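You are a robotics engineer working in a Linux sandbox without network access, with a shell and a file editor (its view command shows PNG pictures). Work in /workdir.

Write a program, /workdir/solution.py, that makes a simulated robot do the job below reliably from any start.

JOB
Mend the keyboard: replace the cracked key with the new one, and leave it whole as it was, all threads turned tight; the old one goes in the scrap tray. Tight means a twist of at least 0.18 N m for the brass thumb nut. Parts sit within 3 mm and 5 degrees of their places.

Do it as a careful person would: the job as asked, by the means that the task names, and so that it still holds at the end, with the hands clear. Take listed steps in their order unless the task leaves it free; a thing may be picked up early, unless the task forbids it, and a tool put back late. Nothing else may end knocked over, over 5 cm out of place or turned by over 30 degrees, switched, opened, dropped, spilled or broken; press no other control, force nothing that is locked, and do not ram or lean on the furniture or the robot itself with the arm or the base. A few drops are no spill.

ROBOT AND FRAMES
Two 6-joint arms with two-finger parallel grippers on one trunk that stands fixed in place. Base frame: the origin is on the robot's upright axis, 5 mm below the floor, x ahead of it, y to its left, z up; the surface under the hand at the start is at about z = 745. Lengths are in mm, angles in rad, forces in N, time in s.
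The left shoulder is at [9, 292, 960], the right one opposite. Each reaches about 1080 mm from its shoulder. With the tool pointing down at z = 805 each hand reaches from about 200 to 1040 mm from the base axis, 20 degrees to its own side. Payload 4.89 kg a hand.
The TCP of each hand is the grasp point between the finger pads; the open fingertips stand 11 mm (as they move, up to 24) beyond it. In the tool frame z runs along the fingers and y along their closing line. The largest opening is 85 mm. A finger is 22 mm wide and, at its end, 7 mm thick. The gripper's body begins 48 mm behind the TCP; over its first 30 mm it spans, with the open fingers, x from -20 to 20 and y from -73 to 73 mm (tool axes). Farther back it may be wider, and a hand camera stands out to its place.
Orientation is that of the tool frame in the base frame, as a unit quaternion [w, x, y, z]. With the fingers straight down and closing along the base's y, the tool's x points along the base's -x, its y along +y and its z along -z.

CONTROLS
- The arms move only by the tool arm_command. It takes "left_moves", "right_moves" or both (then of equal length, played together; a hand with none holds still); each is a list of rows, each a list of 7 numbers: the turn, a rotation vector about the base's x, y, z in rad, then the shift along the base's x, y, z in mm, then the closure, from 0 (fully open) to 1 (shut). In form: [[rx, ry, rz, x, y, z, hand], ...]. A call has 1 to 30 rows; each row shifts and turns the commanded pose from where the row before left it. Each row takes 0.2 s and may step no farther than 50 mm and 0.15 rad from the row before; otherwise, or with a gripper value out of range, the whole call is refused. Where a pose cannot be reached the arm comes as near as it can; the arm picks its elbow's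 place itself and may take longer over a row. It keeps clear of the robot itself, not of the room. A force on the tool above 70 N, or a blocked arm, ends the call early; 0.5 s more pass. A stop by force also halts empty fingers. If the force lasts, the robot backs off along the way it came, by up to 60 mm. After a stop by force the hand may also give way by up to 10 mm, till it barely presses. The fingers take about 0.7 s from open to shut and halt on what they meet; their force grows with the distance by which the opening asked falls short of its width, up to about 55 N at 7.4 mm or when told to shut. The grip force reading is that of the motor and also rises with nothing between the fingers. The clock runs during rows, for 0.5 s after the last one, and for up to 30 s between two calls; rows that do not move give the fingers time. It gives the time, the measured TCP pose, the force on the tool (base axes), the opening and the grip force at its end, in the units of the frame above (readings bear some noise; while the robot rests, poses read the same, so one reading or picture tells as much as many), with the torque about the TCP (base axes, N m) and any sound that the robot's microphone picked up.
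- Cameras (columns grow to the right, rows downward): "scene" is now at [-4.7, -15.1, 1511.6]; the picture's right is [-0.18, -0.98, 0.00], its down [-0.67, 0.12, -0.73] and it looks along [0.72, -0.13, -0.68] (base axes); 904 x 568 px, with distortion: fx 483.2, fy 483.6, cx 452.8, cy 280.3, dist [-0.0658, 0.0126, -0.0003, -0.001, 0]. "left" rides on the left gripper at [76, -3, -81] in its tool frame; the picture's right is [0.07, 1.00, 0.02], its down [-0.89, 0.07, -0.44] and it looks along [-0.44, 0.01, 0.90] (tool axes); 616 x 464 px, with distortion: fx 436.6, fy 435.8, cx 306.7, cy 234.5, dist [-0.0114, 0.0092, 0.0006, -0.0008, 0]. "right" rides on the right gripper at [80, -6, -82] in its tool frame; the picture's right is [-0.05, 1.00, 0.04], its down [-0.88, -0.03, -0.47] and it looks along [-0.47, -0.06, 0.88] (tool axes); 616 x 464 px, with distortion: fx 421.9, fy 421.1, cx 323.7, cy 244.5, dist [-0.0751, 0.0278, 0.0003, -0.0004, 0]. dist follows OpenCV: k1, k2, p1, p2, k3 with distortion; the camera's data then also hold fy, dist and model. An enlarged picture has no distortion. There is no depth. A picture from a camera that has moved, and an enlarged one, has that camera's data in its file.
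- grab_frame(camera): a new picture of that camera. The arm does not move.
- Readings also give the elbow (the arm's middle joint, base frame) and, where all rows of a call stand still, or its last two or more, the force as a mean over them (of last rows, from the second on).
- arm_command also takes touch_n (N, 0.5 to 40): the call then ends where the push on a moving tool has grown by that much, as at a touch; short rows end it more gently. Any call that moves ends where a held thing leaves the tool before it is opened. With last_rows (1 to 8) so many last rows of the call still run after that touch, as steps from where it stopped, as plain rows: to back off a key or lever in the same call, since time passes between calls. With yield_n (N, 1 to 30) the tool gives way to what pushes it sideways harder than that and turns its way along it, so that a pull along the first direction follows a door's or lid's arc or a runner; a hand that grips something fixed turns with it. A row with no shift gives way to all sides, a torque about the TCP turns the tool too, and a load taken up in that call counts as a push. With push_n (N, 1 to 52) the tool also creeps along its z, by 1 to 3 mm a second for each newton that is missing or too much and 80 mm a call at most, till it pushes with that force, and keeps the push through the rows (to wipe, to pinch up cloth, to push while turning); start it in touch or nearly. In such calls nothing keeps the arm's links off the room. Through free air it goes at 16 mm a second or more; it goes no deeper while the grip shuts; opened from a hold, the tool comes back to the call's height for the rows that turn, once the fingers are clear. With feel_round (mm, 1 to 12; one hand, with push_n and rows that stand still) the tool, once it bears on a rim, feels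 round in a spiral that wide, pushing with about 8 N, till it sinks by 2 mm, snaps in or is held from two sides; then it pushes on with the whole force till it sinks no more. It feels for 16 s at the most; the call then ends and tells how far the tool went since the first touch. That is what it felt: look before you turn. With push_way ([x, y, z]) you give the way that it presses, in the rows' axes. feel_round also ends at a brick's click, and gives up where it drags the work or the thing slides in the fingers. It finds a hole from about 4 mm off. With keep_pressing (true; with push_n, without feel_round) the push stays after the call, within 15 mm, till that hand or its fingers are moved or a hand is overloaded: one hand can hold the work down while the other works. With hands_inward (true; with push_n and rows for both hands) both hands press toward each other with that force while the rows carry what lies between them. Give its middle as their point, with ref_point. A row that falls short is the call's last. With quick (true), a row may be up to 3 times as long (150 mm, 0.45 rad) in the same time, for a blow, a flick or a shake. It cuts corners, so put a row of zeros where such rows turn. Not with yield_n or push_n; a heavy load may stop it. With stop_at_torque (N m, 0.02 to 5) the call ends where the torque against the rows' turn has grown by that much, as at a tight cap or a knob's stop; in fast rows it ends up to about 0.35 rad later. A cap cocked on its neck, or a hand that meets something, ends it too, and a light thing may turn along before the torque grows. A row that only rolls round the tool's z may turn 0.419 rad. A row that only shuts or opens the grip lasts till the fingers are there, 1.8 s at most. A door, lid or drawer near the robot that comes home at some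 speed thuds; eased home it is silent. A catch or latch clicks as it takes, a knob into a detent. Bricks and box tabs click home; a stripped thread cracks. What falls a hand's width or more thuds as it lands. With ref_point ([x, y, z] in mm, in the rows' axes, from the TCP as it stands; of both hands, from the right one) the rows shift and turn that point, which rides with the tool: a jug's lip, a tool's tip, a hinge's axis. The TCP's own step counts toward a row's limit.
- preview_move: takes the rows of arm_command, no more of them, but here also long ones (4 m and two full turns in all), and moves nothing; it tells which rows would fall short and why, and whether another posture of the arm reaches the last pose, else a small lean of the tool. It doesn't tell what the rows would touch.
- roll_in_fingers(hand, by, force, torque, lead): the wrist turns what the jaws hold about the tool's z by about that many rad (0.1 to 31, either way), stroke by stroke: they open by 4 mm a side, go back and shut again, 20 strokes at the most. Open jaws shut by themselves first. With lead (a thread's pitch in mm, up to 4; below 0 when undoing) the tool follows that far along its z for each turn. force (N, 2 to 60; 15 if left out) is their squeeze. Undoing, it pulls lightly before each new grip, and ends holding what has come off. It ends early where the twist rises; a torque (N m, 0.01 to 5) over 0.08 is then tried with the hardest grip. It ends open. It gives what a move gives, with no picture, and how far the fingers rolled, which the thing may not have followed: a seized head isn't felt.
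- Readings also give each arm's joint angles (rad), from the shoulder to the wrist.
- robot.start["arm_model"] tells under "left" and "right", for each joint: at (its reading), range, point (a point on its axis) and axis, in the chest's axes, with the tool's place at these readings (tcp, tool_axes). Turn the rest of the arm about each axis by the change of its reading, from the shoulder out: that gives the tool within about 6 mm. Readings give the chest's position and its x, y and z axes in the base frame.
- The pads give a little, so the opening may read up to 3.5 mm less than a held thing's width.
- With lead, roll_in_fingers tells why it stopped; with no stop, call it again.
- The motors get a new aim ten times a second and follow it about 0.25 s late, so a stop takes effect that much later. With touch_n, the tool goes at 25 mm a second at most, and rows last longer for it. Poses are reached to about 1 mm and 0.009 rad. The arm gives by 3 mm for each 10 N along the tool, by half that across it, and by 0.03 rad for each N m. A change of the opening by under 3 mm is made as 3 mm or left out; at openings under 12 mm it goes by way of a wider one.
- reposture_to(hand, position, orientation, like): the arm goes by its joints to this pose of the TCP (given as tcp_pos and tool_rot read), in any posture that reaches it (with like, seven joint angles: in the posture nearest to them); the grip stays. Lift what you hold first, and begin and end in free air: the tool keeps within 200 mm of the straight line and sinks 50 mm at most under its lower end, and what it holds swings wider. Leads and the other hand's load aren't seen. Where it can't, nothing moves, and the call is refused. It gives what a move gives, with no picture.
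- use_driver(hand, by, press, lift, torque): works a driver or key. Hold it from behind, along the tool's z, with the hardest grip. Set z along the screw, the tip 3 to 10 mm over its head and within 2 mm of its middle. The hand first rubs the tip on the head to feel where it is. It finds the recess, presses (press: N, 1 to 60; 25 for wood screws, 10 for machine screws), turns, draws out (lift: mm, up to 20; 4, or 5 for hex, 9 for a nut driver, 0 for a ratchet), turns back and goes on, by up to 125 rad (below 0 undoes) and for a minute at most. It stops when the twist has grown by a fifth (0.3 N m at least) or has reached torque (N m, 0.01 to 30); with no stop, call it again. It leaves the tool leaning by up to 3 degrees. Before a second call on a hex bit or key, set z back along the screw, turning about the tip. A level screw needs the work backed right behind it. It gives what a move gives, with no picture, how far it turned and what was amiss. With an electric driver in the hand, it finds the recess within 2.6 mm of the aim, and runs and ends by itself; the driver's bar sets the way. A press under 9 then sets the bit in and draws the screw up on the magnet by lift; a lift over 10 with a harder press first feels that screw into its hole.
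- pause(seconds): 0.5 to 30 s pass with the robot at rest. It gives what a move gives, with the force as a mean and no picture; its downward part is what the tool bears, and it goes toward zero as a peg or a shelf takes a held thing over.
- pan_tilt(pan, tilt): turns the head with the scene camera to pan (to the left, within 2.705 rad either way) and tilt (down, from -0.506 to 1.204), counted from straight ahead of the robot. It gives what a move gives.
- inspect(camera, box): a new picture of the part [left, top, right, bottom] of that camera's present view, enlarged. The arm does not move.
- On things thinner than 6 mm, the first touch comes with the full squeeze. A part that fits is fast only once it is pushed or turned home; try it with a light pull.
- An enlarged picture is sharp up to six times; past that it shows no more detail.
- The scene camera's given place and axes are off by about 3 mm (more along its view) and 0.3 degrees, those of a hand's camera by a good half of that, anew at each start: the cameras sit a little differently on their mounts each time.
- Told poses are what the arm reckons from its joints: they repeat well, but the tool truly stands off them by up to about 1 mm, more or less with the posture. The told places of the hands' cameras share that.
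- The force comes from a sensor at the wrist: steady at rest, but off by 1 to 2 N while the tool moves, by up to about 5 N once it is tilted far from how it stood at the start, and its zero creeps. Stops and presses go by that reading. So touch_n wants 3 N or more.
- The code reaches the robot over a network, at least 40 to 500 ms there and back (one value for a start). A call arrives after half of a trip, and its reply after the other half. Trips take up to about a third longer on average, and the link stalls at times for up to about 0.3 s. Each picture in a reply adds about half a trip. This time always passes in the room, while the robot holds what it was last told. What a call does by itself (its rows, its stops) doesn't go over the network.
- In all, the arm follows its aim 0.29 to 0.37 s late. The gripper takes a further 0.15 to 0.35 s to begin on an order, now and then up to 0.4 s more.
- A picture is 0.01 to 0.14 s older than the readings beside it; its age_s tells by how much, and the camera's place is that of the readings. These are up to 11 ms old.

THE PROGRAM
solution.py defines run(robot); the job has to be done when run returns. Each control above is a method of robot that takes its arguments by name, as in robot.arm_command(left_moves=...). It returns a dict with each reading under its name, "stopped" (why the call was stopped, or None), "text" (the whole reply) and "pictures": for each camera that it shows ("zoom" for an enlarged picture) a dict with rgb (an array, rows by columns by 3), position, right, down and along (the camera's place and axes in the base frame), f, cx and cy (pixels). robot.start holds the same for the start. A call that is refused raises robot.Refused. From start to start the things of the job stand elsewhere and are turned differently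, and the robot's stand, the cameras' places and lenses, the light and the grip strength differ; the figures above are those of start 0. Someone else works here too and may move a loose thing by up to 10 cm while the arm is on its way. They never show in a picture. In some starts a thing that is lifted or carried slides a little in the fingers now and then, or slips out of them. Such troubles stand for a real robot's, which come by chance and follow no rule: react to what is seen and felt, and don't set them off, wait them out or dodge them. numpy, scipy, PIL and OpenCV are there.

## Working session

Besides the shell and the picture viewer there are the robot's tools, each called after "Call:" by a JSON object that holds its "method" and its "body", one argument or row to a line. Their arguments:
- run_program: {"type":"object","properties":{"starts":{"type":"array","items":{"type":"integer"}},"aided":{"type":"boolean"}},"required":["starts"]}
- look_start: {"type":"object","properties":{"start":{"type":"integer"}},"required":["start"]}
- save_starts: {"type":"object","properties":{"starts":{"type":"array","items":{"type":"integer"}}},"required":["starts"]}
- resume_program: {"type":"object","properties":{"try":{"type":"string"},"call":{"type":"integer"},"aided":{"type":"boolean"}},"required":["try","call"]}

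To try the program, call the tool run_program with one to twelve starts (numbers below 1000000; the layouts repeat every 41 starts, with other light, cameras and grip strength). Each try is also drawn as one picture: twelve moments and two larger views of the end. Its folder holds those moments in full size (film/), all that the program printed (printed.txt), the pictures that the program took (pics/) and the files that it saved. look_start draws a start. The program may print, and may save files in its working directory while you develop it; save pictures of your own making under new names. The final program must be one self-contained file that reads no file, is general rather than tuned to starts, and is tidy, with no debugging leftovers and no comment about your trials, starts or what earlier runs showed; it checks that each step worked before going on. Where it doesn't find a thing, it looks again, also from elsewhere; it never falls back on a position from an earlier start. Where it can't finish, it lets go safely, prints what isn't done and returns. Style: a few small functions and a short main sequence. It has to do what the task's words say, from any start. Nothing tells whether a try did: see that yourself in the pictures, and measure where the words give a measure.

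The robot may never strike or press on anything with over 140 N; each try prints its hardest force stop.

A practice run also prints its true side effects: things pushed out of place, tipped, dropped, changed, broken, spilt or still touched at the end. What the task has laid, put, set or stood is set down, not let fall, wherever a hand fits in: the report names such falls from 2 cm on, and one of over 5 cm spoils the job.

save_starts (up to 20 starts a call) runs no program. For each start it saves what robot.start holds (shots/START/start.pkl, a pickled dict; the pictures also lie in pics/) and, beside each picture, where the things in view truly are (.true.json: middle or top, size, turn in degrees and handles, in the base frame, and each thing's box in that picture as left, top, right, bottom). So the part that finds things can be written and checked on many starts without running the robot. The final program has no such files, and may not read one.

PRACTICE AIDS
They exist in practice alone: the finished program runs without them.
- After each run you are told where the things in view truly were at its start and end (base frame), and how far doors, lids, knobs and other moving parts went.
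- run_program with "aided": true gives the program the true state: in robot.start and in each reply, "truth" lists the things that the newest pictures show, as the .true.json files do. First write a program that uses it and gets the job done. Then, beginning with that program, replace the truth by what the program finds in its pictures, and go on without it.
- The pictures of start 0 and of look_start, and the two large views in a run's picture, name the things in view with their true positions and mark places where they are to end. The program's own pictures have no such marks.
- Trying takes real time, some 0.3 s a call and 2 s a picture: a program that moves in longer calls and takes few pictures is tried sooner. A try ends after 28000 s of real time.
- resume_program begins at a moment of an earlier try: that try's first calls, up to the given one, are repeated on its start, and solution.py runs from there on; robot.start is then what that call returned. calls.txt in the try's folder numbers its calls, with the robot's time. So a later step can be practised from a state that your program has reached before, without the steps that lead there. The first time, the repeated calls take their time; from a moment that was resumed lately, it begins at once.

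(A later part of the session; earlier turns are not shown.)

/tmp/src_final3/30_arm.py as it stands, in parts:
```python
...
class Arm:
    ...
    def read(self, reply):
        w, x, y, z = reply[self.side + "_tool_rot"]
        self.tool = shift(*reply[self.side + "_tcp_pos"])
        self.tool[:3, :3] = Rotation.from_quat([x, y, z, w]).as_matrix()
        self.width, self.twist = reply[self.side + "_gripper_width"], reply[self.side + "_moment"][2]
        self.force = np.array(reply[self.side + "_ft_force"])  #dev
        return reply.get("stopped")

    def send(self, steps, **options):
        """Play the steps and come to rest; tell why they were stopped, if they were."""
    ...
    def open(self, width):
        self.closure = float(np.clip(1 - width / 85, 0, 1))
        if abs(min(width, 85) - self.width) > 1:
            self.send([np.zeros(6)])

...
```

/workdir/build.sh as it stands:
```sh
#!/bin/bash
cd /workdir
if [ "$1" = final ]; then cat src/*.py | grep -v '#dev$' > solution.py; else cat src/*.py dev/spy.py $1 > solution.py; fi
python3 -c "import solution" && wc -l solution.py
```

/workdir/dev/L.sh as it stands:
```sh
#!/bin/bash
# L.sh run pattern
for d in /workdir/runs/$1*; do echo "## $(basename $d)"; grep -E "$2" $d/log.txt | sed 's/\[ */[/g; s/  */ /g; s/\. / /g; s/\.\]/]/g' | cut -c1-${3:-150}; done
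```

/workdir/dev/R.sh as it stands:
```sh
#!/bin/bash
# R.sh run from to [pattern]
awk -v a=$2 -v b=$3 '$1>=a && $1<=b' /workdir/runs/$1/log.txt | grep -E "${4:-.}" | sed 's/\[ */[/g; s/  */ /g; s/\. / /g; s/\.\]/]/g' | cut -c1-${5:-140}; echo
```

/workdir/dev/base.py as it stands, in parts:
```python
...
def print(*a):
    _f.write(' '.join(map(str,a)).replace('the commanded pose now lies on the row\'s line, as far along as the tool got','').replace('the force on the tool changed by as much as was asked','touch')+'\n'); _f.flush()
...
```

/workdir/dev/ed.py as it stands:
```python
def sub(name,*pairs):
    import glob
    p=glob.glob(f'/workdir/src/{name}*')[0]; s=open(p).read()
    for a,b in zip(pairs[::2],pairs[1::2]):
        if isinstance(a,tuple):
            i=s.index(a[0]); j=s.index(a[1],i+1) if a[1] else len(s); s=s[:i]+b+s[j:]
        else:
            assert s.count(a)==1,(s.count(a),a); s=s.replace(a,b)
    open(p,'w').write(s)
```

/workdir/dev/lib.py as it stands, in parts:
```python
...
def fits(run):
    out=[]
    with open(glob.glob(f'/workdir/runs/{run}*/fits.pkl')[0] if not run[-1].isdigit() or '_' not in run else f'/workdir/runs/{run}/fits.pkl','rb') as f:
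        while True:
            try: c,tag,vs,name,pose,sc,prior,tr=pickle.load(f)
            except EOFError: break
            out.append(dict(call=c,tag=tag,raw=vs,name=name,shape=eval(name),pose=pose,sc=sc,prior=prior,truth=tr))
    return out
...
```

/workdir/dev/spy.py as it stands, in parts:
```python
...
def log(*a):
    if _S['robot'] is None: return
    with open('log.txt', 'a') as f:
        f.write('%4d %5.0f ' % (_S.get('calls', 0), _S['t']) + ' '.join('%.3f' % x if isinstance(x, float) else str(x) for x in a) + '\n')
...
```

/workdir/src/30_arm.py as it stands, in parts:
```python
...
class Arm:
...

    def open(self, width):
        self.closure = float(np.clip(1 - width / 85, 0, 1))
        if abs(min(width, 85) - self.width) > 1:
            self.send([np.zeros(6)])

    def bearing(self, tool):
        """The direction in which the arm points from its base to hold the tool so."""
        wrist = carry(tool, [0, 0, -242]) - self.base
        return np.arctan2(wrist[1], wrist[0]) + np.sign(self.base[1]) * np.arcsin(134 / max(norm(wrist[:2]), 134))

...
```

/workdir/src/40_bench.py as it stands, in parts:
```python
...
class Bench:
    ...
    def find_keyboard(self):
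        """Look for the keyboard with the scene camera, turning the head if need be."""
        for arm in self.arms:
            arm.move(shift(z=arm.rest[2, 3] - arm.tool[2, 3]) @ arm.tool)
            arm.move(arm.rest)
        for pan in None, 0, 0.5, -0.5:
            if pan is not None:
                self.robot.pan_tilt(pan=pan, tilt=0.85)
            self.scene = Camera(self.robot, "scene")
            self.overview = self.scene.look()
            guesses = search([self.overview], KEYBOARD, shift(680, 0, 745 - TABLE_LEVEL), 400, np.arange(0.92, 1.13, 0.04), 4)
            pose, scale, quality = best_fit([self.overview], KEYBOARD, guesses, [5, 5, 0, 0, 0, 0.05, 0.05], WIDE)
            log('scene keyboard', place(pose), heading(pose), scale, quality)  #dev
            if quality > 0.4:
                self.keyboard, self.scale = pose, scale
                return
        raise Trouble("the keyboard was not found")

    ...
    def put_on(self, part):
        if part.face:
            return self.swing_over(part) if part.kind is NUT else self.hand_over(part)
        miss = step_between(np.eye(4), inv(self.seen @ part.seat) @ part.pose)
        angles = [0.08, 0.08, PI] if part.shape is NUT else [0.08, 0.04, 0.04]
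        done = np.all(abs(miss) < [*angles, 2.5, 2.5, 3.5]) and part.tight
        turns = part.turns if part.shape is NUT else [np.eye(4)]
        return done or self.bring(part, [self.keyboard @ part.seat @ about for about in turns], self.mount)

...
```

```bash
cd /workdir && cat > /tmp/v.py <<'E'
exec(open('/workdir/dev/lib.py').read())
for d in sorted(glob.glob('/workdir/runs/05[34]*/fits.pkl')):
    run=d.split('/')[-2]
    F=[f for f in fits(run) if f['tag']=='conf' and f['name']=='KEY' and len(f['raw'])==2]
    s=F[0]['sc']; print(run,'%.3f asked %.2f'%(s,12.8*s+max(15.3*s-12,3.2)),[(f['call'],f['raw'][0][3]) for f in F if f['raw'][0][3]<19.9])
E
python3 /tmp/v.py
```

```text
053_start113 1.056 asked 17.67 [(148, 17.5), (216, 13.6), (222, 17.8)]
053_start119 1.021 asked 16.70 [(110, 16.8), (182, 12.8), (192, 16.4)]
053_start120 0.928 asked 15.08 [(111, 14.8), (128, 19.6), (169, 19.6), (190, 11.8), (197, 14.4)]
053_start131 0.954 asked 15.42 [(112, 15.6), (154, 12.3), (160, 15.2)]
053_start140 0.943 asked 15.28 [(110, 15.1), (152, 12.0), (158, 15.6)]
053_start150 0.972 asked 15.64 [(333, 15.2), (382, 12.8), (388, 15.2)]
053_start39 1.028 asked 16.89 [(107, 17.3), (193, 13.1), (199, 16.6)]
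053_start80 1.035 asked 17.07 [(109, 17.6), (191, 13.1), (198, 17.3)]
054_start700 1.083 asked 18.44 [(109, 18.9), (149, 14.1), (156, 18.9)]
054_start701 1.010 asked 16.38 [(113, 16.3), (171, 12.7), (177, 16.8)]
054_start702 1.030 asked 16.94 [(112, 16.4), (155, 13.2), (161, 16.8)]
054_start703 0.939 asked 15.22 [(113, 15.2), (153, 12.1), (161, 15.6)]
054_start704 0.959 asked 15.48 [(114, 15.7), (169, 12.4), (177, 14.0)]
054_start705 0.958 asked 15.47 [(108, 15.6), (124, 19.6), (164, 12.4), (172, 15.2)]
054_start706 1.090 asked 18.63 [(119, 18.5), (181, 14.1), (191, 18.9)]
054_start707 0.978 asked 15.72 [(112, 15.6), (152, 12.5), (160, 16.1)]
054_start708 1.005 asked 16.25 [(109, 16.7), (148, 12.8), (156, 16.7)]
054_start709 0.940 asked 15.24 [(110, 15.4), (150, 12.2), (156, 15.7)]
054_start710 0.993 asked 15.90 [(115, 15.6), (154, 12.9), (160, 12.9), (179, 12.9), (185, 15.6)]
054_start711 0.997 asked 16.03 [(114, 16.4), (157, 12.8), (163, 16.4)]
```

```bash
cd /workdir && python3 - <<'E'
exec(open('dev/ed.py').read())
sub('30','''    def open(self, width):
        self.closure = float(np.clip(1 - width / 85, 0, 1))
        if abs(min(width, 85) - self.width) > 1:
            self.send([np.zeros(6)])
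''','''    def open(self, width):
        """Drive the fingers to this opening; if the gripper leaves out a small widening, ask for a little more."""
        self.closure, before = float(np.clip(1 - width / 85, 0, 1)), self.width
        if abs(min(width, 85) - before) > 1:
            self.send([np.zeros(6)])
            log('open', before, width, self.width)  #dev
            if before < width < before + 5 and self.width < before + 1:
                self.open(width + 1)
''')
sub('40','if quality > 0.4:\n                self.keyboard','if quality > 0.33:\n                self.keyboard',
'done = np.all(abs(miss) < [*angles, 2.5, 2.5, 3.5]) and part.tight','done = np.all(abs(miss[:5]) < [*angles, 2.5, 2.5]) and miss[5] < 3.5 and part.tight')
E
./build.sh; dev/R.sh 054_start704 169 177 . 130; dev/R.sh 054_start704 136 160 spot 130
```

```text
1250 solution.py
 169 740 look [0 0 3 0.2 -0.2 -0.3] [0.1 -1.1 0 ]
 169 740 confirm 2 new key 0.670 moved [0.1 1.5 1.4 -3.4 -0.1 0.1] ERR [-1.4 0.2 -0.3] tilt 1
 172 745 aligned [2.3 -1.3 -1.3 0 -0.4 60 ] 
 173 751 lower 4.300 [-0.6 -0.1 1.3] 12.400
 177 756 look [0 0 1.2 0.1 -0.1 -0.1] [0.4 -0.8 0 ]
 177 756 confirm 2 new key 0.720 moved [6.8 10.5 0.8 0.6 -0.1 -0.7] ERR [-0.8 -0.1 -0.5] tilt 0
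 177 756 mounted new key [6.8 10.5 -0.4 0.5 0 -0.5]
 177 756 == bring stop rail right lean [0.2 -0.2 0 ] at [7.1 -0 15.7] to [0 0 5.8]

 137 650 spotted new key 1 face 1 [334.7 -40.2 -37.6] 1.343 0.26 0.29 0.21 ERR [-12.5 -147.7 -9.3] tilt 4
 137 650 spotted new key 1 face 2 [-252.8 -135.9 -37.7] -3.103 0.12 0.17 0.22 ERR [434 110.7 -9.4] tilt 4
 143 667 spotted new key 3 face 1 [298.7 -63.5 -35.6] -1.832 0.16 0.22 0.20 ERR [20.2 129.6 8.9] tilt 4
 151 689 spotted new key 3 face 0 [-247.7 -114.3 -34.2] 0.001 0.15 0.10 0.06 ERR [-443.1 -109.3 5.8] tilt 4
 158 710 spotted new key 3 face 0 [187.1 6.5 -21 ] 1.376 0.62 0.32 0.25 ERR [-1 0 -0.4] tilt 4
```

Call:
{"method": "run_program", "body": {
  "starts": [712,713,714,715,716,717,718,719,720,721,722,710],
  "aided": true
}}

```text
start 712: the program ran to its end; ended at 1641 s after 310 calls; force stops 0; side effects: none; picture: runs/055_start712/film.png
truly, at the start (base frame, mm): c piano key middle [808.0, -57.0, 782.0], turned 99.0 degrees; c sharp piano key middle [780.0, -51.0, 783.0], turned 99.0 degrees; new key middle [723.0, 195.0, 763.0], turned -79.0 degrees; d sharp piano key middle [775.0, -21.0, 783.0], turned 99.0 degrees; e piano key middle [801.0, -7.0, 782.0], turned 99.0 degrees; f piano key middle [797.0, 17.0, 782.0], turned 99.0 degrees; f sharp piano key middle [769.0, 22.0, 783.0], turned 99.0 degrees; g piano key middle [793.0, 42.0, 782.0], turned 99.0 degrees; g sharp piano key middle [765.0, 50.0, 783.0], turned 99.0 degrees; a piano key middle [790.0, 67.0, 782.0], turned 99.0 degrees; a sharp piano key middle [760.0, 78.0, 783.0], turned 99.0 degrees; b piano key middle [786.0, 91.0, 782.0], turned 99.0 degrees; key stop rail middle [718.0, 5.0, 798.0], turned 99.0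 degrees; name board middle [816.0, 20.0, 815.0], turned 99.0 degrees; brass thumb nut middle [733.0, -100.0, 812.0], turned 99.0 degrees; brass thumb nut middle [702.0, 110.0, 812.0], turned 99.0 degrees
truly, at the end (base frame, mm): c piano key middle [808.0, -57.0, 782.0], turned 99.0 degrees; c sharp piano key middle [780.0, -51.0, 783.0], turned 99.0 degrees; new key middle [804.0, -32.0, 782.0], turned 99.0 degrees; d sharp piano key middle [775.0, -21.0, 783.0], turned 99.0 degrees; e piano key middle [801.0, -7.0, 782.0], turned 99.0 degrees; f piano key middle [797.0, 17.0, 782.0], turned 99.0 degrees; f sharp piano key middle [769.0, 22.0, 783.0], turned 99.0 degrees; g piano key middle [793.0, 42.0, 782.0], turned 99.0 degrees; g sharp piano key middle [765.0, 50.0, 783.0], turned 99.0 degrees; a piano key middle [790.0, 67.0, 782.0], turned 99.0 degrees; a sharp piano key middle [760.0, 78.0, 783.0], turned 99.0 degrees; b piano key middle [786.0, 91.0, 782.0], turned 99.0 degrees; key stop rail middle [718.0, 6.0, 798.0], turned 99.0 degrees; name board middle [817.0, 20.0, 816.0], turned 99.0 degrees; brass thumb nut middle [733.0, -100.0, 812.0], turned -104.0 degrees; brass thumb nut middle [702.0, 110.0, 812.0], turned 127.0 degrees
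Mishap: the stop rail slipped out of the fingers.
The thumb nut bore a twist of 0.40 N m.
The thumb nut bore a twist of 0.38 N m.
The keyboard is mended.

start 713: the program ran to its end; ended at 1594 s after 329 calls; force stops 0; side effects: none; picture: runs/055_start713/film.png
truly, at the start (base frame, mm): c piano key middle [858.0, -226.0, 785.0], turned 81.0 degrees; c sharp piano key middle [832.0, -212.0, 785.0], turned 81.0 degrees; new key middle [894.0, 2.0, 755.0], turned -100.0 degrees; d sharp piano key middle [837.0, -182.0, 785.0], turned 81.0 degrees; e piano key middle [865.0, -177.0, 785.0], turned 81.0 degrees; f piano key middle [869.0, -152.0, 785.0], turned 81.0 degrees; f sharp piano key middle [843.0, -139.0, 785.0], turned 81.0 degrees; g piano key middle [873.0, -127.0, 785.0], turned 81.0 degrees; g sharp piano key middle [847.0, -111.0, 785.0], turned 81.0 degrees; a piano key middle [876.0, -103.0, 785.0], turned 81.0 degrees; a sharp piano key middle [852.0, -83.0, 785.0], turned 81.0 degrees; b piano key middle [880.0, -78.0, 785.0], turned 81.0 degrees; key stop rail middle [789.0, -140.0, 801.0], turned 81.0 degrees; name board middle [888.0, -155.0, 818.0], turned 81.0 degrees; brass thumb nut middle [774.0, -245.0, 814.0], turned 81.0 degrees; brass thumb nut middle [805.0, -35.0, 814.0], turned 81.0 degrees
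truly, at the end (base frame, mm): c piano key middle [858.0, -226.0, 785.0], turned 81.0 degrees; c sharp piano key middle [832.0, -212.0, 785.0], turned 81.0 degrees; new key middle [862.0, -201.0, 785.0], turned 81.0 degrees; d sharp piano key middle [837.0, -182.0, 785.0], turned 82.0 degrees; e piano key middle [865.0, -177.0, 784.0], turned 81.0 degrees; f piano key middle [869.0, -152.0, 785.0], turned 81.0 degrees; f sharp piano key middle [843.0, -139.0, 785.0], turned 81.0 degrees; g piano key middle [873.0, -127.0, 785.0], turned 81.0 degrees; g sharp piano key middle [847.0, -111.0, 785.0], turned 81.0 degrees; a piano key middle [876.0, -103.0, 785.0], turned 81.0 degrees; a sharp piano key middle [852.0, -83.0, 785.0], turned 81.0 degrees; b piano key middle [880.0, -78.0, 785.0], turned 81.0 degrees; key stop rail middle [790.0, -139.0, 801.0], turned 81.0 degrees; name board middle [889.0, -155.0, 818.0], turned 81.0 degrees; brass thumb nut middle [774.0, -245.0, 814.0], turned -59.0 degrees; brass thumb nut middle [805.0, -35.0, 814.0], turned -78.0 degrees
The thumb nut bore a twist of 0.38 N m.
The thumb nut bore a twist of 0.44 N m.
The keyboard is mended.

start 714: the program ran to its end; ended at 1602 s after 304 calls; force stops 0; side effects: none; picture: runs/055_start714/film.png
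truly, at the start (base frame, mm): c piano key middle [852.0, -351.0, 781.0], turned 98.0 degrees; c sharp piano key middle [826.0, -345.0, 782.0], turned 98.0 degrees; new key middle [828.0, -94.0, 765.0], turned -106.0 degrees; d sharp piano key middle [823.0, -319.0, 782.0], turned 98.0 degrees; e piano key middle [846.0, -307.0, 781.0], turned 98.0 degrees; f piano key middle [843.0, -285.0, 781.0], turned 98.0 degrees; f sharp piano key middle [818.0, -280.0, 782.0], turned 98.0 degrees; g piano key middle [840.0, -263.0, 781.0], turned 98.0 degrees; g sharp piano key middle [814.0, -255.0, 782.0], turned 98.0 degrees; a piano key middle [837.0, -241.0, 781.0], turned 98.0 degrees; a sharp piano key middle [811.0, -230.0, 782.0], turned 98.0 degrees; b piano key middle [834.0, -219.0, 781.0], turned 98.0 degrees; key stop rail middle [772.0, -294.0, 796.0], turned 98.0 degrees; name board middle [860.0, -282.0, 811.0], turned 98.0 degrees; brass thumb nut middle [785.0, -387.0, 808.0], turned 98.0 degrees; brass thumb nut middle [760.0, -201.0, 808.0], turned 98.0 degrees
truly, at the end (base frame, mm): c piano key middle [852.0, -351.0, 781.0], turned 98.0 degrees; c sharp piano key middle [826.0, -345.0, 782.0], turned 98.0 degrees; new key middle [849.0, -328.0, 781.0], turned 98.0 degrees; d sharp piano key middle [823.0, -319.0, 782.0], turned 98.0 degrees; e piano key middle [846.0, -307.0, 781.0], turned 98.0 degrees; f piano key middle [843.0, -285.0, 781.0], turned 98.0 degrees; f sharp piano key middle [818.0, -280.0, 782.0], turned 98.0 degrees; g piano key middle [840.0, -263.0, 781.0], turned 98.0 degrees; g sharp piano key middle [814.0, -255.0, 782.0], turned 98.0 degrees; a piano key middle [837.0, -241.0, 781.0], turned 98.0 degrees; a sharp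 piano key middle [811.0, -230.0, 782.0], turned 98.0 degrees; b piano key middle [834.0, -219.0, 781.0], turned 98.0 degrees; key stop rail middle [773.0, -294.0, 796.0], turned 98.0 degrees; name board middle [860.0, -281.0, 811.0], turned 98.0 degrees; brass thumb nut middle [785.0, -387.0, 808.0], turned 30.0 degrees; brass thumb nut middle [760.0, -201.0, 808.0], turned 22.0 degrees
The thumb nut bore a twist of 0.40 N m.
The thumb nut bore a twist of 0.39 N m.
The keyboard is mended.

start 715: the program ran to its end; ended at 1308 s after 328 calls; force stops 0; side effects: none; picture: runs/055_start715/film.png
truly, at the start (base frame, mm): c piano key middle [839.0, -266.0, 782.0], turned 76.0 degrees; c sharp piano key middle [816.0, -250.0, 782.0], turned 76.0 degrees; new key middle [868.0, -22.0, 764.0], turned 67.0 degrees; d sharp piano key middle [823.0, -223.0, 782.0], turned 76.0 degrees; e piano key middle [850.0, -220.0, 782.0], turned 76.0 degrees; f piano key middle [856.0, -197.0, 782.0], turned 76.0 degrees; f sharp piano key middle [833.0, -182.0, 782.0], turned 76.0 degrees; g piano key middle [862.0, -174.0, 782.0], turned 76.0 degrees; g sharp piano key middle [840.0, -156.0, 782.0], turned 76.0 degrees; a piano key middle [868.0, -151.0, 782.0], turned 76.0 degrees; a sharp piano key middle [846.0, -130.0, 782.0], turned 76.0 degrees; b piano key middle [874.0, -128.0, 782.0], turned 76.0 degrees; key stop rail middle [782.0, -178.0, 797.0], turned 76.0 degrees; name board middle [874.0, -202.0, 814.0], turned 76.0 degrees; brass thumb nut middle [757.0, -276.0, 810.0], turned 76.0 degrees; brass thumb nut middle [807.0, -80.0, 810.0], turned 76.0 degrees
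truly, at the end (base frame, mm): c piano key middle [839.0, -266.0, 782.0], turned 76.0 degrees; c sharp piano key middle [816.0, -250.0, 782.0], turned 76.0 degrees; new key middle [845.0, -243.0, 782.0], turned 76.0 degrees; d sharp piano key middle [823.0, -223.0, 782.0], turned 76.0 degrees; e piano key middle [851.0, -220.0, 782.0], turned 76.0 degrees; f piano key middle [856.0, -197.0, 782.0], turned 76.0 degrees; f sharp piano key middle [833.0, -182.0, 782.0], turned 76.0 degrees; g piano key middle [862.0, -174.0, 782.0], turned 76.0 degrees; g sharp piano key middle [840.0, -156.0, 782.0], turned 76.0 degrees; a piano key middle [868.0, -151.0, 782.0], turned 76.0 degrees; a sharp piano key middle [846.0, -130.0, 782.0], turned 76.0 degrees; b piano key middle [874.0, -128.0, 782.0], turned 76.0 degrees; key stop rail middle [782.0, -179.0, 797.0], turned 76.0 degrees; name board middle [874.0, -202.0, 814.0], turned 76.0 degrees; brass thumb nut middle [757.0, -276.0, 810.0], turned -4.0 degrees; brass thumb nut middle [807.0, -80.0, 810.0], turned -5.0 degrees
The thumb nut bore a twist of 0.39 N m.
The thumb nut bore a twist of 0.40 N m.
The keyboard is mended.

start 716: the program ran to its end; ended at 1396 s after 312 calls; force stops 0; side effects: none; picture: runs/055_start716/film.png
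truly, at the start (base frame, mm): c piano key middle [873.0, -188.0, 785.0], turned 92.0 degrees; c sharp piano key middle [847.0, -180.0, 786.0], turned 92.0 degrees; new key middle [738.0, 70.0, 767.0], turned 89.0 degrees; d sharp piano key middle [846.0, -152.0, 786.0], turned 92.0 degrees; e piano key middle [872.0, -141.0, 785.0], turned 92.0 degrees; f piano key middle [871.0, -118.0, 785.0], turned 92.0 degrees; f sharp piano key middle [845.0, -110.0, 786.0], turned 92.0 degrees; g piano key middle [870.0, -94.0, 785.0], turned 92.0 degrees; g sharp piano key middle [844.0, -83.0, 786.0], turned 92.0 degrees; a piano key middle [869.0, -70.0, 785.0], turned 92.0 degrees; a sharp piano key middle [843.0, -56.0, 786.0], turned 92.0 degrees; b piano key middle [869.0, -47.0, 785.0], turned 92.0 degrees; key stop rail middle [795.0, -120.0, 800.0], turned 92.0 degrees; name board middle [889.0, -117.0, 817.0], turned 92.0 degrees; brass thumb nut middle [798.0, -221.0, 813.0], turned 92.0 degrees; brass thumb nut middle [791.0, -20.0, 813.0], turned 92.0 degrees
truly, at the end (base frame, mm): c piano key middle [873.0, -189.0, 785.0], turned 92.0 degrees; c sharp piano key middle [847.0, -180.0, 786.0], turned 92.0 degrees; new key middle [872.0, -165.0, 785.0], turned 91.0 degrees; d sharp piano key middle [846.0, -151.0, 786.0], turned 92.0 degrees; e piano key middle [872.0, -141.0, 785.0], turned 92.0 degrees; f piano key middle [871.0, -118.0, 785.0], turned 92.0 degrees; f sharp piano key middle [845.0, -110.0, 786.0], turned 92.0 degrees; g piano key middle [870.0, -94.0, 785.0], turned 92.0 degrees; g sharp piano key middle [844.0, -83.0, 786.0], turned 92.0 degrees; a piano key middle [869.0, -70.0, 785.0], turned 92.0 degrees; a sharp piano key middle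 [843.0, -56.0, 786.0], turned 92.0 degrees; b piano key middle [869.0, -47.0, 785.0], turned 92.0 degrees; key stop rail middle [795.0, -120.0, 800.0], turned 92.0 degrees; name board middle [889.0, -116.0, 817.0], turned 92.0 degrees; brass thumb nut middle [798.0, -221.0, 813.0], turned -75.0 degrees; brass thumb nut middle [791.0, -20.0, 813.0], turned -84.0 degrees
The thumb nut bore a twist of 0.39 N m.
The thumb nut bore a twist of 0.41 N m.
The keyboard is mended.

start 717: the program ran to its end; ended at 1402 s after 326 calls; force stops 0; side effects: none; picture: runs/055_start717/film.png
truly, at the start (base frame, mm): c piano key middle [461.0, 264.0, 789.0], turned -78.0 degrees; c sharp piano key middle [490.0, 260.0, 789.0], turned -78.0 degrees; new key middle [504.0, 23.0, 766.0], turned 95.0 degrees; d sharp piano key middle [496.0, 231.0, 789.0], turned -78.0 degrees; e piano key middle [471.0, 216.0, 789.0], turned -78.0 degrees; f piano key middle [477.0, 192.0, 789.0], turned -78.0 degrees; f sharp piano key middle [505.0, 189.0, 789.0], turned -78.0 degrees; g piano key middle [482.0, 167.0, 789.0], turned -78.0 degrees; g sharp piano key middle [511.0, 161.0, 789.0], turned -78.0 degrees; a piano key middle [487.0, 143.0, 789.0], turned -78.0 degrees; a sharp piano key middle [517.0, 133.0, 789.0], turned -78.0 degrees; b piano key middle [492.0, 119.0, 789.0], turned -78.0 degrees; key stop rail middle [554.0, 208.0, 804.0], turned -78.0 degrees; name board middle [458.0, 188.0, 822.0], turned -78.0 degrees; brass thumb nut middle [532.0, 311.0, 818.0], turned -78.0 degrees; brass thumb nut middle [576.0, 106.0, 818.0], turned -78.0 degrees
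truly, at the end (base frame, mm): c piano key middle [461.0, 264.0, 789.0], turned -78.0 degrees; c sharp piano key middle [490.0, 260.0, 789.0], turned -78.0 degrees; new key middle [466.0, 240.0, 789.0], turned -78.0 degrees; d sharp piano key middle [496.0, 231.0, 789.0], turned -78.0 degrees; e piano key middle [471.0, 216.0, 789.0], turned -78.0 degrees; f piano key middle [477.0, 192.0, 789.0], turned -78.0 degrees; f sharp piano key middle [505.0, 189.0, 789.0], turned -78.0 degrees; g piano key middle [482.0, 167.0, 789.0], turned -78.0 degrees; g sharp piano key middle [511.0, 161.0, 789.0], turned -78.0 degrees; a piano key middle [487.0, 143.0, 789.0], turned -78.0 degrees; a sharp piano key middle [517.0, 133.0, 789.0], turned -78.0 degrees; b piano key middle [492.0, 119.0, 789.0], turned -78.0 degrees; key stop rail middle [554.0, 208.0, 804.0], turned -78.0 degrees; name board middle [457.0, 188.0, 822.0], turned -78.0 degrees; brass thumb nut middle [532.0, 311.0, 818.0], turned -90.0 degrees; brass thumb nut middle [576.0, 106.0, 818.0], turned 87.0 degrees
The thumb nut bore a twist of 0.41 N m.
The thumb nut bore a twist of 0.41 N m.
The keyboard is mended.

start 718: the program ran to its end; ended at 1434 s after 334 calls; force stops 0; side effects: none; picture: runs/055_start718/film.png
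truly, at the start (base frame, mm): c piano key middle [595.0, 252.0, 792.0], turned -96.0 degrees; c sharp piano key middle [619.0, 240.0, 793.0], turned -96.0 degrees; new key middle [552.0, 0.0, 775.0], turned 106.0 degrees; d sharp piano key middle [616.0, 213.0, 793.0], turned -96.0 degrees; e piano key middle [590.0, 207.0, 792.0], turned -96.0 degrees; f piano key middle [587.0, 184.0, 792.0], turned -96.0 degrees; f sharp piano key middle [611.0, 173.0, 793.0], turned -96.0 degrees; g piano key middle [585.0, 162.0, 792.0], turned -96.0 degrees; g sharp piano key middle [608.0, 147.0, 793.0], turned -96.0 degrees; a piano key middle [582.0, 139.0, 792.0], turned -96.0 degrees; a sharp piano key middle [605.0, 122.0, 793.0], turned -96.0 degrees; b piano key middle [580.0, 116.0, 792.0], turned -96.0 degrees; key stop rail middle [660.0, 176.0, 807.0], turned -96.0 degrees; name board middle [570.0, 186.0, 823.0], turned -96.0 degrees; brass thumb nut middle [671.0, 272.0, 819.0], turned -96.0 degrees; brass thumb nut middle [649.0, 80.0, 819.0], turned -96.0 degrees
truly, at the end (base frame, mm): c piano key middle [595.0, 252.0, 792.0], turned -96.0 degrees; c sharp piano key middle [619.0, 240.0, 793.0], turned -96.0 degrees; new key middle [593.0, 229.0, 792.0], turned -96.0 degrees; d sharp piano key middle [616.0, 213.0, 793.0], turned -96.0 degrees; e piano key middle [590.0, 207.0, 792.0], turned -96.0 degrees; f piano key middle [587.0, 184.0, 792.0], turned -96.0 degrees; f sharp piano key middle [611.0, 173.0, 793.0], turned -96.0 degrees; g piano key middle [585.0, 162.0, 792.0], turned -96.0 degrees; g sharp piano key middle [608.0, 147.0, 793.0], turned -96.0 degrees; a piano key middle [582.0, 139.0, 792.0], turned -96.0 degrees; a sharp piano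 key middle [605.0, 122.0, 793.0], turned -96.0 degrees; b piano key middle [580.0, 116.0, 792.0], turned -96.0 degrees; key stop rail middle [660.0, 175.0, 807.0], turned -97.0 degrees; name board middle [570.0, 186.0, 823.0], turned -96.0 degrees; brass thumb nut middle [671.0, 272.0, 819.0], turned 167.0 degrees; brass thumb nut middle [649.0, 80.0, 819.0], turned 161.0 degrees
The thumb nut bore a twist of 0.43 N m.
The thumb nut bore a twist of 0.42 N m.
The keyboard is mended.

start 719: the program ran to its end; ended at 1474 s after 300 calls; force stops 0; side effects: none; picture: runs/055_start719/film.png
truly, at the start (base frame, mm): c piano key middle [744.0, -227.0, 797.0], turned 84.0 degrees; c sharp piano key middle [717.0, -214.0, 797.0], turned 84.0 degrees; new key middle [681.0, 38.0, 777.0], turned 91.0 degrees; d sharp piano key middle [721.0, -184.0, 797.0], turned 84.0 degrees; e piano key middle [749.0, -177.0, 797.0], turned 84.0 degrees; f piano key middle [752.0, -152.0, 797.0], turned 84.0 degrees; f sharp piano key middle [726.0, -140.0, 797.0], turned 84.0 degrees; g piano key middle [755.0, -127.0, 797.0], turned 84.0 degrees; g sharp piano key middle [729.0, -112.0, 797.0], turned 84.0 degrees; a piano key middle [757.0, -102.0, 797.0], turned 84.0 degrees; a sharp piano key middle [732.0, -83.0, 797.0], turned 84.0 degrees; b piano key middle [760.0, -77.0, 797.0], turned 84.0 degrees; key stop rail middle [672.0, -143.0, 813.0], turned 84.0 degrees; name board middle [771.0, -154.0, 830.0], turned 84.0 degrees; brass thumb nut middle [660.0, -249.0, 826.0], turned 84.0 degrees; brass thumb nut middle [683.0, -37.0, 826.0], turned 84.0 degrees
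truly, at the end (base frame, mm): c piano key middle [744.0, -227.0, 797.0], turned 84.0 degrees; c sharp piano key middle [717.0, -214.0, 797.0], turned 84.0 degrees; new key middle [747.0, -202.0, 797.0], turned 84.0 degrees; d sharp piano key middle [721.0, -184.0, 797.0], turned 84.0 degrees; e piano key middle [749.0, -177.0, 797.0], turned 84.0 degrees; f piano key middle [752.0, -152.0, 797.0], turned 84.0 degrees; f sharp piano key middle [726.0, -140.0, 797.0], turned 84.0 degrees; g piano key middle [755.0, -127.0, 797.0], turned 84.0 degrees; g sharp piano key middle [729.0, -112.0, 797.0], turned 84.0 degrees; a piano key middle [757.0, -102.0, 797.0], turned 84.0 degrees; a sharp piano key middle [732.0, -83.0, 797.0], turned 84.0 degrees; b piano key middle [760.0, -77.0, 797.0], turned 84.0 degrees; key stop rail middle [672.0, -143.0, 813.0], turned 84.0 degrees; name board middle [772.0, -154.0, 830.0], turned 84.0 degrees; brass thumb nut middle [660.0, -249.0, 826.0], turned 98.0 degrees; brass thumb nut middle [683.0, -37.0, 826.0], turned -102.0 degrees
The thumb nut bore a twist of 0.38 N m.
The thumb nut bore a twist of 0.39 N m.
The keyboard is mended.

start 720: the program ran to its end; ended at 1249 s after 292 calls; force stops 0; side effects: none; picture: runs/055_start720/film.png
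truly, at the start (base frame, mm): c piano key middle [723.0, 111.0, 775.0], turned -80.0 degrees; c sharp piano key middle [749.0, 107.0, 776.0], turned -80.0 degrees; new key middle [738.0, -128.0, 758.0], turned 94.0 degrees; d sharp piano key middle [754.0, 80.0, 776.0], turned -80.0 degrees; e piano key middle [731.0, 67.0, 775.0], turned -80.0 degrees; f piano key middle [735.0, 45.0, 775.0], turned -80.0 degrees; f sharp piano key middle [761.0, 42.0, 776.0], turned -80.0 degrees; g piano key middle [739.0, 23.0, 775.0], turned -80.0 degrees; g sharp piano key middle [765.0, 17.0, 776.0], turned -80.0 degrees; a piano key middle [743.0, 1.0, 775.0], turned -80.0 degrees; a sharp piano key middle [770.0, -8.0, 776.0], turned -80.0 degrees; b piano key middle [747.0, -20.0, 775.0], turned -80.0 degrees; key stop rail middle [806.0, 58.0, 789.0], turned -80.0 degrees; name board middle [718.0, 42.0, 805.0], turned -80.0 degrees; brass thumb nut middle [789.0, 151.0, 802.0], turned -80.0 degrees; brass thumb nut middle [823.0, -35.0, 802.0], turned -80.0 degrees
truly, at the end (base frame, mm): c piano key middle [723.0, 111.0, 775.0], turned -80.0 degrees; c sharp piano key middle [749.0, 107.0, 776.0], turned -80.0 degrees; new key middle [728.0, 89.0, 775.0], turned -79.0 degrees; d sharp piano key middle [754.0, 80.0, 776.0], turned -80.0 degrees; e piano key middle [731.0, 67.0, 775.0], turned -80.0 degrees; f piano key middle [735.0, 45.0, 775.0], turned -80.0 degrees; f sharp piano key middle [761.0, 42.0, 776.0], turned -80.0 degrees; g piano key middle [739.0, 23.0, 775.0], turned -80.0 degrees; g sharp piano key middle [765.0, 17.0, 776.0], turned -80.0 degrees; a piano key middle [743.0, 1.0, 775.0], turned -80.0 degrees; a sharp piano key middle [770.0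, -8.0, 776.0], turned -80.0 degrees; b piano key middle [747.0, -20.0, 775.0], turned -80.0 degrees; key stop rail middle [805.0, 58.0, 789.0], turned -80.0 degrees; name board middle [718.0, 43.0, 805.0], turned -80.0 degrees; brass thumb nut middle [789.0, 151.0, 802.0], turned -77.0 degrees; brass thumb nut middle [823.0, -35.0, 802.0], turned 97.0 degrees
The thumb nut bore a twist of 0.39 N m.
The thumb nut bore a twist of 0.40 N m.
The keyboard is mended.

start 721: the program ran to its end; ended at 1424 s after 315 calls; force stops 0; side effects: none; picture: runs/055_start721/film.png
truly, at the start (base frame, mm): c piano key middle [591.0, 240.0, 781.0], turned -100.0 degrees; c sharp piano key middle [616.0, 226.0, 782.0], turned -100.0 degrees; new key middle [567.0, 14.0, 752.0], turned 76.0 degrees; d sharp piano key middle [611.0, 197.0, 782.0], turned -100.0 degrees; e piano key middle [583.0, 192.0, 781.0], turned -100.0 degrees; f piano key middle [579.0, 168.0, 781.0], turned -100.0 degrees; f sharp piano key middle [604.0, 155.0, 782.0], turned -100.0 degrees; g piano key middle [575.0, 144.0, 781.0], turned -100.0 degrees; g sharp piano key middle [600.0, 128.0, 782.0], turned -100.0 degrees; a piano key middle [571.0, 121.0, 781.0], turned -100.0 degrees; a sharp piano key middle [595.0, 101.0, 782.0], turned -100.0 degrees; b piano key middle [567.0, 97.0, 781.0], turned -100.0 degrees; key stop rail middle [656.0, 155.0, 796.0], turned -100.0 degrees; name board middle [561.0, 171.0, 813.0], turned -100.0 degrees; brass thumb nut middle [673.0, 257.0, 810.0], turned -100.0 degrees; brass thumb nut middle [639.0, 54.0, 810.0], turned -100.0 degrees
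truly, at the end (base frame, mm): c piano key middle [591.0, 240.0, 781.0], turned -100.0 degrees; c sharp piano key middle [616.0, 226.0, 782.0], turned -100.0 degrees; new key middle [587.0, 216.0, 781.0], turned -99.0 degrees; d sharp piano key middle [611.0, 197.0, 782.0], turned -99.0 degrees; e piano key middle [583.0, 192.0, 781.0], turned -99.0 degrees; f piano key middle [579.0, 168.0, 781.0], turned -100.0 degrees; f sharp piano key middle [604.0, 155.0, 782.0], turned -100.0 degrees; g piano key middle [575.0, 144.0, 781.0], turned -100.0 degrees; g sharp piano key middle [600.0, 128.0, 782.0], turned -100.0 degrees; a piano key middle [571.0, 121.0, 781.0], turned -100.0 degrees; a sharp piano key middle [595.0, 101.0, 782.0], turned -100.0 degrees; b piano key middle [567.0, 97.0, 781.0], turned -100.0 degrees; key stop rail middle [655.0, 155.0, 796.0], turned -99.0 degrees; name board middle [561.0, 172.0, 813.0], turned -100.0 degrees; brass thumb nut middle [673.0, 257.0, 810.0], turned 174.0 degrees; brass thumb nut middle [639.0, 54.0, 810.0], turned 166.0 degrees
Mishap: the fingers missed the new key.
The thumb nut bore a twist of 0.40 N m.
The thumb nut bore a twist of 0.38 N m.
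The keyboard is mended.

start 722: the program ran to its end; ended at 1357 s after 347 calls; force stops 0; side effects: none; picture: runs/055_start722/film.png
truly, at the start (base frame, mm): c piano key middle [780.0, -269.0, 783.0], turned 81.0 degrees; c sharp piano key middle [758.0, -256.0, 784.0], turned 81.0 degrees; new key middle [817.0, -32.0, 762.0], turned -90.0 degrees; d sharp piano key middle [762.0, -230.0, 784.0], turned 81.0 degrees; e piano key middle [787.0, -225.0, 783.0], turned 81.0 degrees; f piano key middle [791.0, -203.0, 783.0], turned 81.0 degrees; f sharp piano key middle [768.0, -191.0, 784.0], turned 81.0 degrees; g piano key middle [794.0, -181.0, 783.0], turned 81.0 degrees; g sharp piano key middle [772.0, -166.0, 784.0], turned 81.0 degrees; a piano key middle [797.0, -159.0, 783.0], turned 81.0 degrees; a sharp piano key middle [776.0, -141.0, 784.0], turned 81.0 degrees; b piano key middle [801.0, -137.0, 783.0], turned 81.0 degrees; key stop rail middle [720.0, -191.0, 797.0], turned 81.0 degrees; name board middle [808.0, -205.0, 813.0], turned 81.0 degrees; brass thumb nut middle [705.0, -285.0, 810.0], turned 81.0 degrees; brass thumb nut middle [734.0, -98.0, 810.0], turned 81.0 degrees
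truly, at the end (base frame, mm): c piano key middle [780.0, -268.0, 783.0], turned 81.0 degrees; c sharp piano key middle [757.0, -256.0, 784.0], turned 81.0 degrees; new key middle [784.0, -246.0, 783.0], turned 81.0 degrees; d sharp piano key middle [762.0, -230.0, 784.0], turned 81.0 degrees; e piano key middle [787.0, -225.0, 783.0], turned 82.0 degrees; f piano key middle [791.0, -202.0, 783.0], turned 81.0 degrees; f sharp piano key middle [768.0, -191.0, 784.0], turned 81.0 degrees; g piano key middle [794.0, -181.0, 783.0], turned 81.0 degrees; g sharp piano key middle [772.0, -166.0, 784.0], turned 81.0 degrees; a piano key middle [797.0, -159.0, 783.0], turned 81.0 degrees; a sharp piano key middle [776.0, -141.0, 784.0], turned 81.0 degrees; b piano key middle [801.0, -137.0, 783.0], turned 81.0 degrees; key stop rail middle [721.0, -191.0, 797.0], turned 81.0 degrees; name board middle [808.0, -206.0, 813.0], turned 81.0 degrees; brass thumb nut middle [705.0, -285.0, 810.0], turned -79.0 degrees; brass thumb nut middle [734.0, -98.0, 810.0], turned -101.0 degrees
The thumb nut bore a twist of 0.39 N m.
The thumb nut bore a twist of 0.35 N m.
The keyboard is mended.

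start 710: the program ran to its end; ended at 1305 s after 353 calls; force stops 0; side effects: none; picture: runs/055_start710/film.png
truly, at the start (base frame, mm): c piano key middle [610.0, 247.0, 780.0], turned -79.0 degrees; c sharp piano key middle [637.0, 242.0, 780.0], turned -79.0 degrees; new key middle [645.0, -17.0, 762.0], turned 107.0 degrees; d sharp piano key middle [642.0, 215.0, 780.0], turned -79.0 degrees; e piano key middle [619.0, 201.0, 780.0], turned -79.0 degrees; f piano key middle [624.0, 178.0, 780.0], turned -79.0 degrees; f sharp piano key middle [650.0, 175.0, 780.0], turned -79.0 degrees; g piano key middle [628.0, 155.0, 780.0], turned -79.0 degrees; g sharp piano key middle [655.0, 149.0, 780.0], turned -79.0 degrees; a piano key middle [633.0, 132.0, 780.0], turned -79.0 degrees; a sharp piano key middle [660.0, 123.0, 780.0], turned -79.0 degrees; b piano key middle [637.0, 110.0, 780.0], turned -79.0 degrees; key stop rail middle [697.0, 193.0, 794.0], turned -79.0 degrees; name board middle [606.0, 175.0, 811.0], turned -79.0 degrees; brass thumb nut middle [678.0, 290.0, 807.0], turned -79.0 degrees; brass thumb nut middle [716.0, 95.0, 807.0], turned -79.0 degrees
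truly, at the end (base frame, mm): c piano key middle [610.0, 247.0, 780.0], turned -79.0 degrees; c sharp piano key middle [637.0, 242.0, 780.0], turned -79.0 degrees; new key middle [614.0, 224.0, 780.0], turned -79.0 degrees; d sharp piano key middle [642.0, 215.0, 780.0], turned -79.0 degrees; e piano key middle [619.0, 201.0, 780.0], turned -79.0 degrees; f piano key middle [624.0, 178.0, 780.0], turned -79.0 degrees; f sharp piano key middle [650.0, 175.0, 780.0], turned -79.0 degrees; g piano key middle [628.0, 155.0, 780.0], turned -79.0 degrees; g sharp piano key middle [655.0, 149.0, 780.0], turned -79.0 degrees; a piano key middle [633.0, 132.0, 780.0], turned -79.0 degrees; a sharp piano key middle [660.0, 123.0, 780.0], turned -79.0 degrees; b piano key middle [637.0, 110.0, 780.0], turned -79.0 degrees; key stop rail middle [696.0, 192.0, 794.0], turned -79.0 degrees; name board middle [606.0, 174.0, 811.0], turned -79.0 degrees; brass thumb nut middle [678.0, 290.0, 807.0], turned 138.0 degrees; brass thumb nut middle [716.0, 95.0, 807.0], turned -57.0 degrees
The thumb nut bore a twist of 0.31 N m.
The thumb nut bore a twist of 0.30 N m.
The keyboard is mended.
```

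```bash
cd /workdir; python3 dev/margins.py 055; dev/L.sh 055 "TROUBLE|SOUND" | grep -B1 -E "TROUBLE|SOUND"; grep " open " runs/055*/log.txt | awk '$6>0 && ($6-$7>0.9 || $7-$6>0.9)' | cut -c6-100 | head -20
```

```text
-erry name board 60 med -0.5 | -2.7@055_717:50 -2.6@055_717:309 -1.9@055_715:327 -1.5@055_716:311
-erry new key 39 med -0.4 | -1.5@055_713:187 -1.2@055_713:198 -1.0@055_710:156 -1.0@055_722:146
-erry stop rail 61 med -0.4 | -1.3@055_710:179 -1.0@055_713:208 -0.9@055_710:91 -0.9@055_720:164
-erry thumb nut 120 med -0.5 | -2.0@055_720:185 -2.0@055_720:68 -1.7@055_713:251 -1.5@055_715:51
-mount name board 12 med -0.54 | -0.69@055_710:352/5 -0.69@055_716:311/0 -0.63@055_720:291/5 -0.63@055_721:314/5
-mount new key 12 med -0.34 | -0.74@055_715:176/1 -0.49@055_719:162/1 -0.46@055_716:181/1 -0.37@055_710:163/1
-mount stop rail 12 med -0.28 | -0.36@055_717:196/3 -0.32@055_718:187/3 -0.32@055_722:186/3 -0.28@055_712:199/3
-mount thumb nut 24 med -0.32 | -0.52@055_721:291/4 -0.49@055_717:305/5 -0.48@055_713:248/4 -0.48@055_715:264/4
cal 24 med 0.562 | 0.474@055_713:6v 0.491@055_718:6v 0.503@055_716:6v 0.503@055_719:6v
conf1 name board 2 med 0.83 | 0.81@055_715:313 0.83@055_715:47
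conf2 cracked key 30 med 0.53 | 0.32@055_713:144 0.38@055_716:121 0.42@055_714:123 0.43@055_718:125
conf2 name board 60 med 0.56 | 0.19@055_715:313 0.2@055_715:47 0.28@055_717:50 0.36@055_712:291
conf2 new key 39 med 0.65 | 0.38@055_721:147 0.43@055_721:164 0.47@055_710:148 0.48@055_713:164
conf2 scrap tray 12 med 0.47 | 0.38@055_718:119 0.39@055_713:138 0.43@055_710:121 0.43@055_721:119
conf2 stop rail 61 med 0.6 | 0.31@055_716:88 0.34@055_715:84 0.37@055_715:193 0.38@055_715:180
conf2 thumb nut 120 med 0.7 | 0.41@055_716:53 0.43@055_721:65 0.45@055_721:201 0.49@055_710:182
scene 12 med 0.543 | 0.408@055_716 0.488@055_715 0.519@055_717 0.523@055_720
spot cracked key 1 med 0.42 | 0.42@055_718:132
spot new key 15 med 0.59 | 0.09@055_717:151 0.19@055_717:143 0.51@055_718:147 0.56@055_713:160
spot scrap tray 24 med 0.73 | 0.62@055_718:138 0.65@055_717:108 0.66@055_718:108 0.68@055_717:134
spot stop rail 1 med 0.51 | 0.51@055_712:177
## 055_start712
 168 968 !! TROUBLE the stop rail slipped out of the fingers
--
## 055_start721
 150 750 !! TROUBLE the fingers missed the new key
055_start712/log.txt: 169   970 open 0.000 5.000 6.100
055_start715/log.txt: 173   764 open 12.900 16.474 17.600
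055_start717/log.txt: 175   853 open 13.700 17.615 15.500
055_start718/log.txt: 163   807 open 12.400 15.611 16.800
055_start720/log.txt: 157   729 open 11.900 15.354 16.900
055_start721/log.txt: 151   752 open 0.000 5.000 6.000
```

```bash
cd /workdir && dev/R.sh 055_start721 136 166 "spot|confirm|lower|grip|bring" 130; dev/R.sh 055_start717 168 180 "confirm|lower|open|aligned" 130; dev/R.sh 055_start717 136 160 "spot" 130
```

```text
 142 725 spotted new key 3 face 0 [157.3 -73.6 -29.6] -1.650 0.57 0.13 0.16 ERR [-0.9 0.3 0.3] tilt 16
 142 725 == bring new key right lean [0 0 -0] at [0 -0 10.9] to [-48.5 -67.9 0 ]
 147 740 confirm 2 new key 0.380 moved [-0 0 5.5 0 -0.7 -0.8] ERR [-0.9 -0.4 -0.5] tilt 16
 149 748 lower 4.400 [1.5 -0.1 0.9] 21.600
 150 750 grip new key 0.000 13.238
 159 772 spotted new key 3 face 0 [155.5 -120.6 -30.4] -1.627 0.60 0.17 0.26 ERR [-0.9 0.7 0.8] tilt 0
 159 772 == bring new key right lean [0 0 -0] at [0 -0 10.9] to [-48.5 -67.9 0 ]
 164 812 confirm 2 new key 0.430 moved [0 0 -2.5 -0.2 0.2 -0.8] ERR [-1.1 0.9 -0 ] tilt 0
 166 820 lower -0.100 [1.2 -0.2 0.2] 20.900

 168 829 open 21.200 0 13.700
 172 841 confirm 2 new key 0.690 moved [0.2 13.4 1.3 0.8 -0.1 -0.5] ERR [-0.4 0.7 -0.9] tilt 0
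 173 844 aligned [-1.2 -0.8 -1.7 0.1 -0.5 65.7] 
 174 851 lower 5.600 [0.2 -0.7 0.2] 13.700
 175 853 open 13.700 17.615 15.500
 178 856 confirm 2 new key 0.670 moved [13.1 14.1 -0.7 0.2 -0 -1.7] ERR [-0.7 0.2 -1.9] tilt 0
 180 863 open 18.700 33.294 33.500

 137 733 spotted new key 1 face 1 [331.5 -32.1 -41.3] 1.321 0.40 0.45 0.30 ERR [83.7 -135.5 -9.6] tilt 3
 137 733 spotted new key 1 face 2 [-403.3 -36.1 -41.3] 3.110 0.20 0.25 0.26 ERR [565.1 -40 -9.6] tilt 3
 143 752 spotted new key 3 face 1 [289.9 -35.9 -43.7] -1.862 0.02 0.19 0.13 ERR [-94.6 104.8 5.5] tilt 3
 151 776 spotted new key 3 face 1 [-312.5 -43.5 -42.5] 3.038 0.04 0.09 0.08 ERR [474.6 14.5 8.3] tilt 3
 158 799 spotted new key 3 face 0 [170.1 -95.6 -21.5] -1.687 0.72 0.15 0.09 ERR [-2 -0.1 0.8] tilt 3
```

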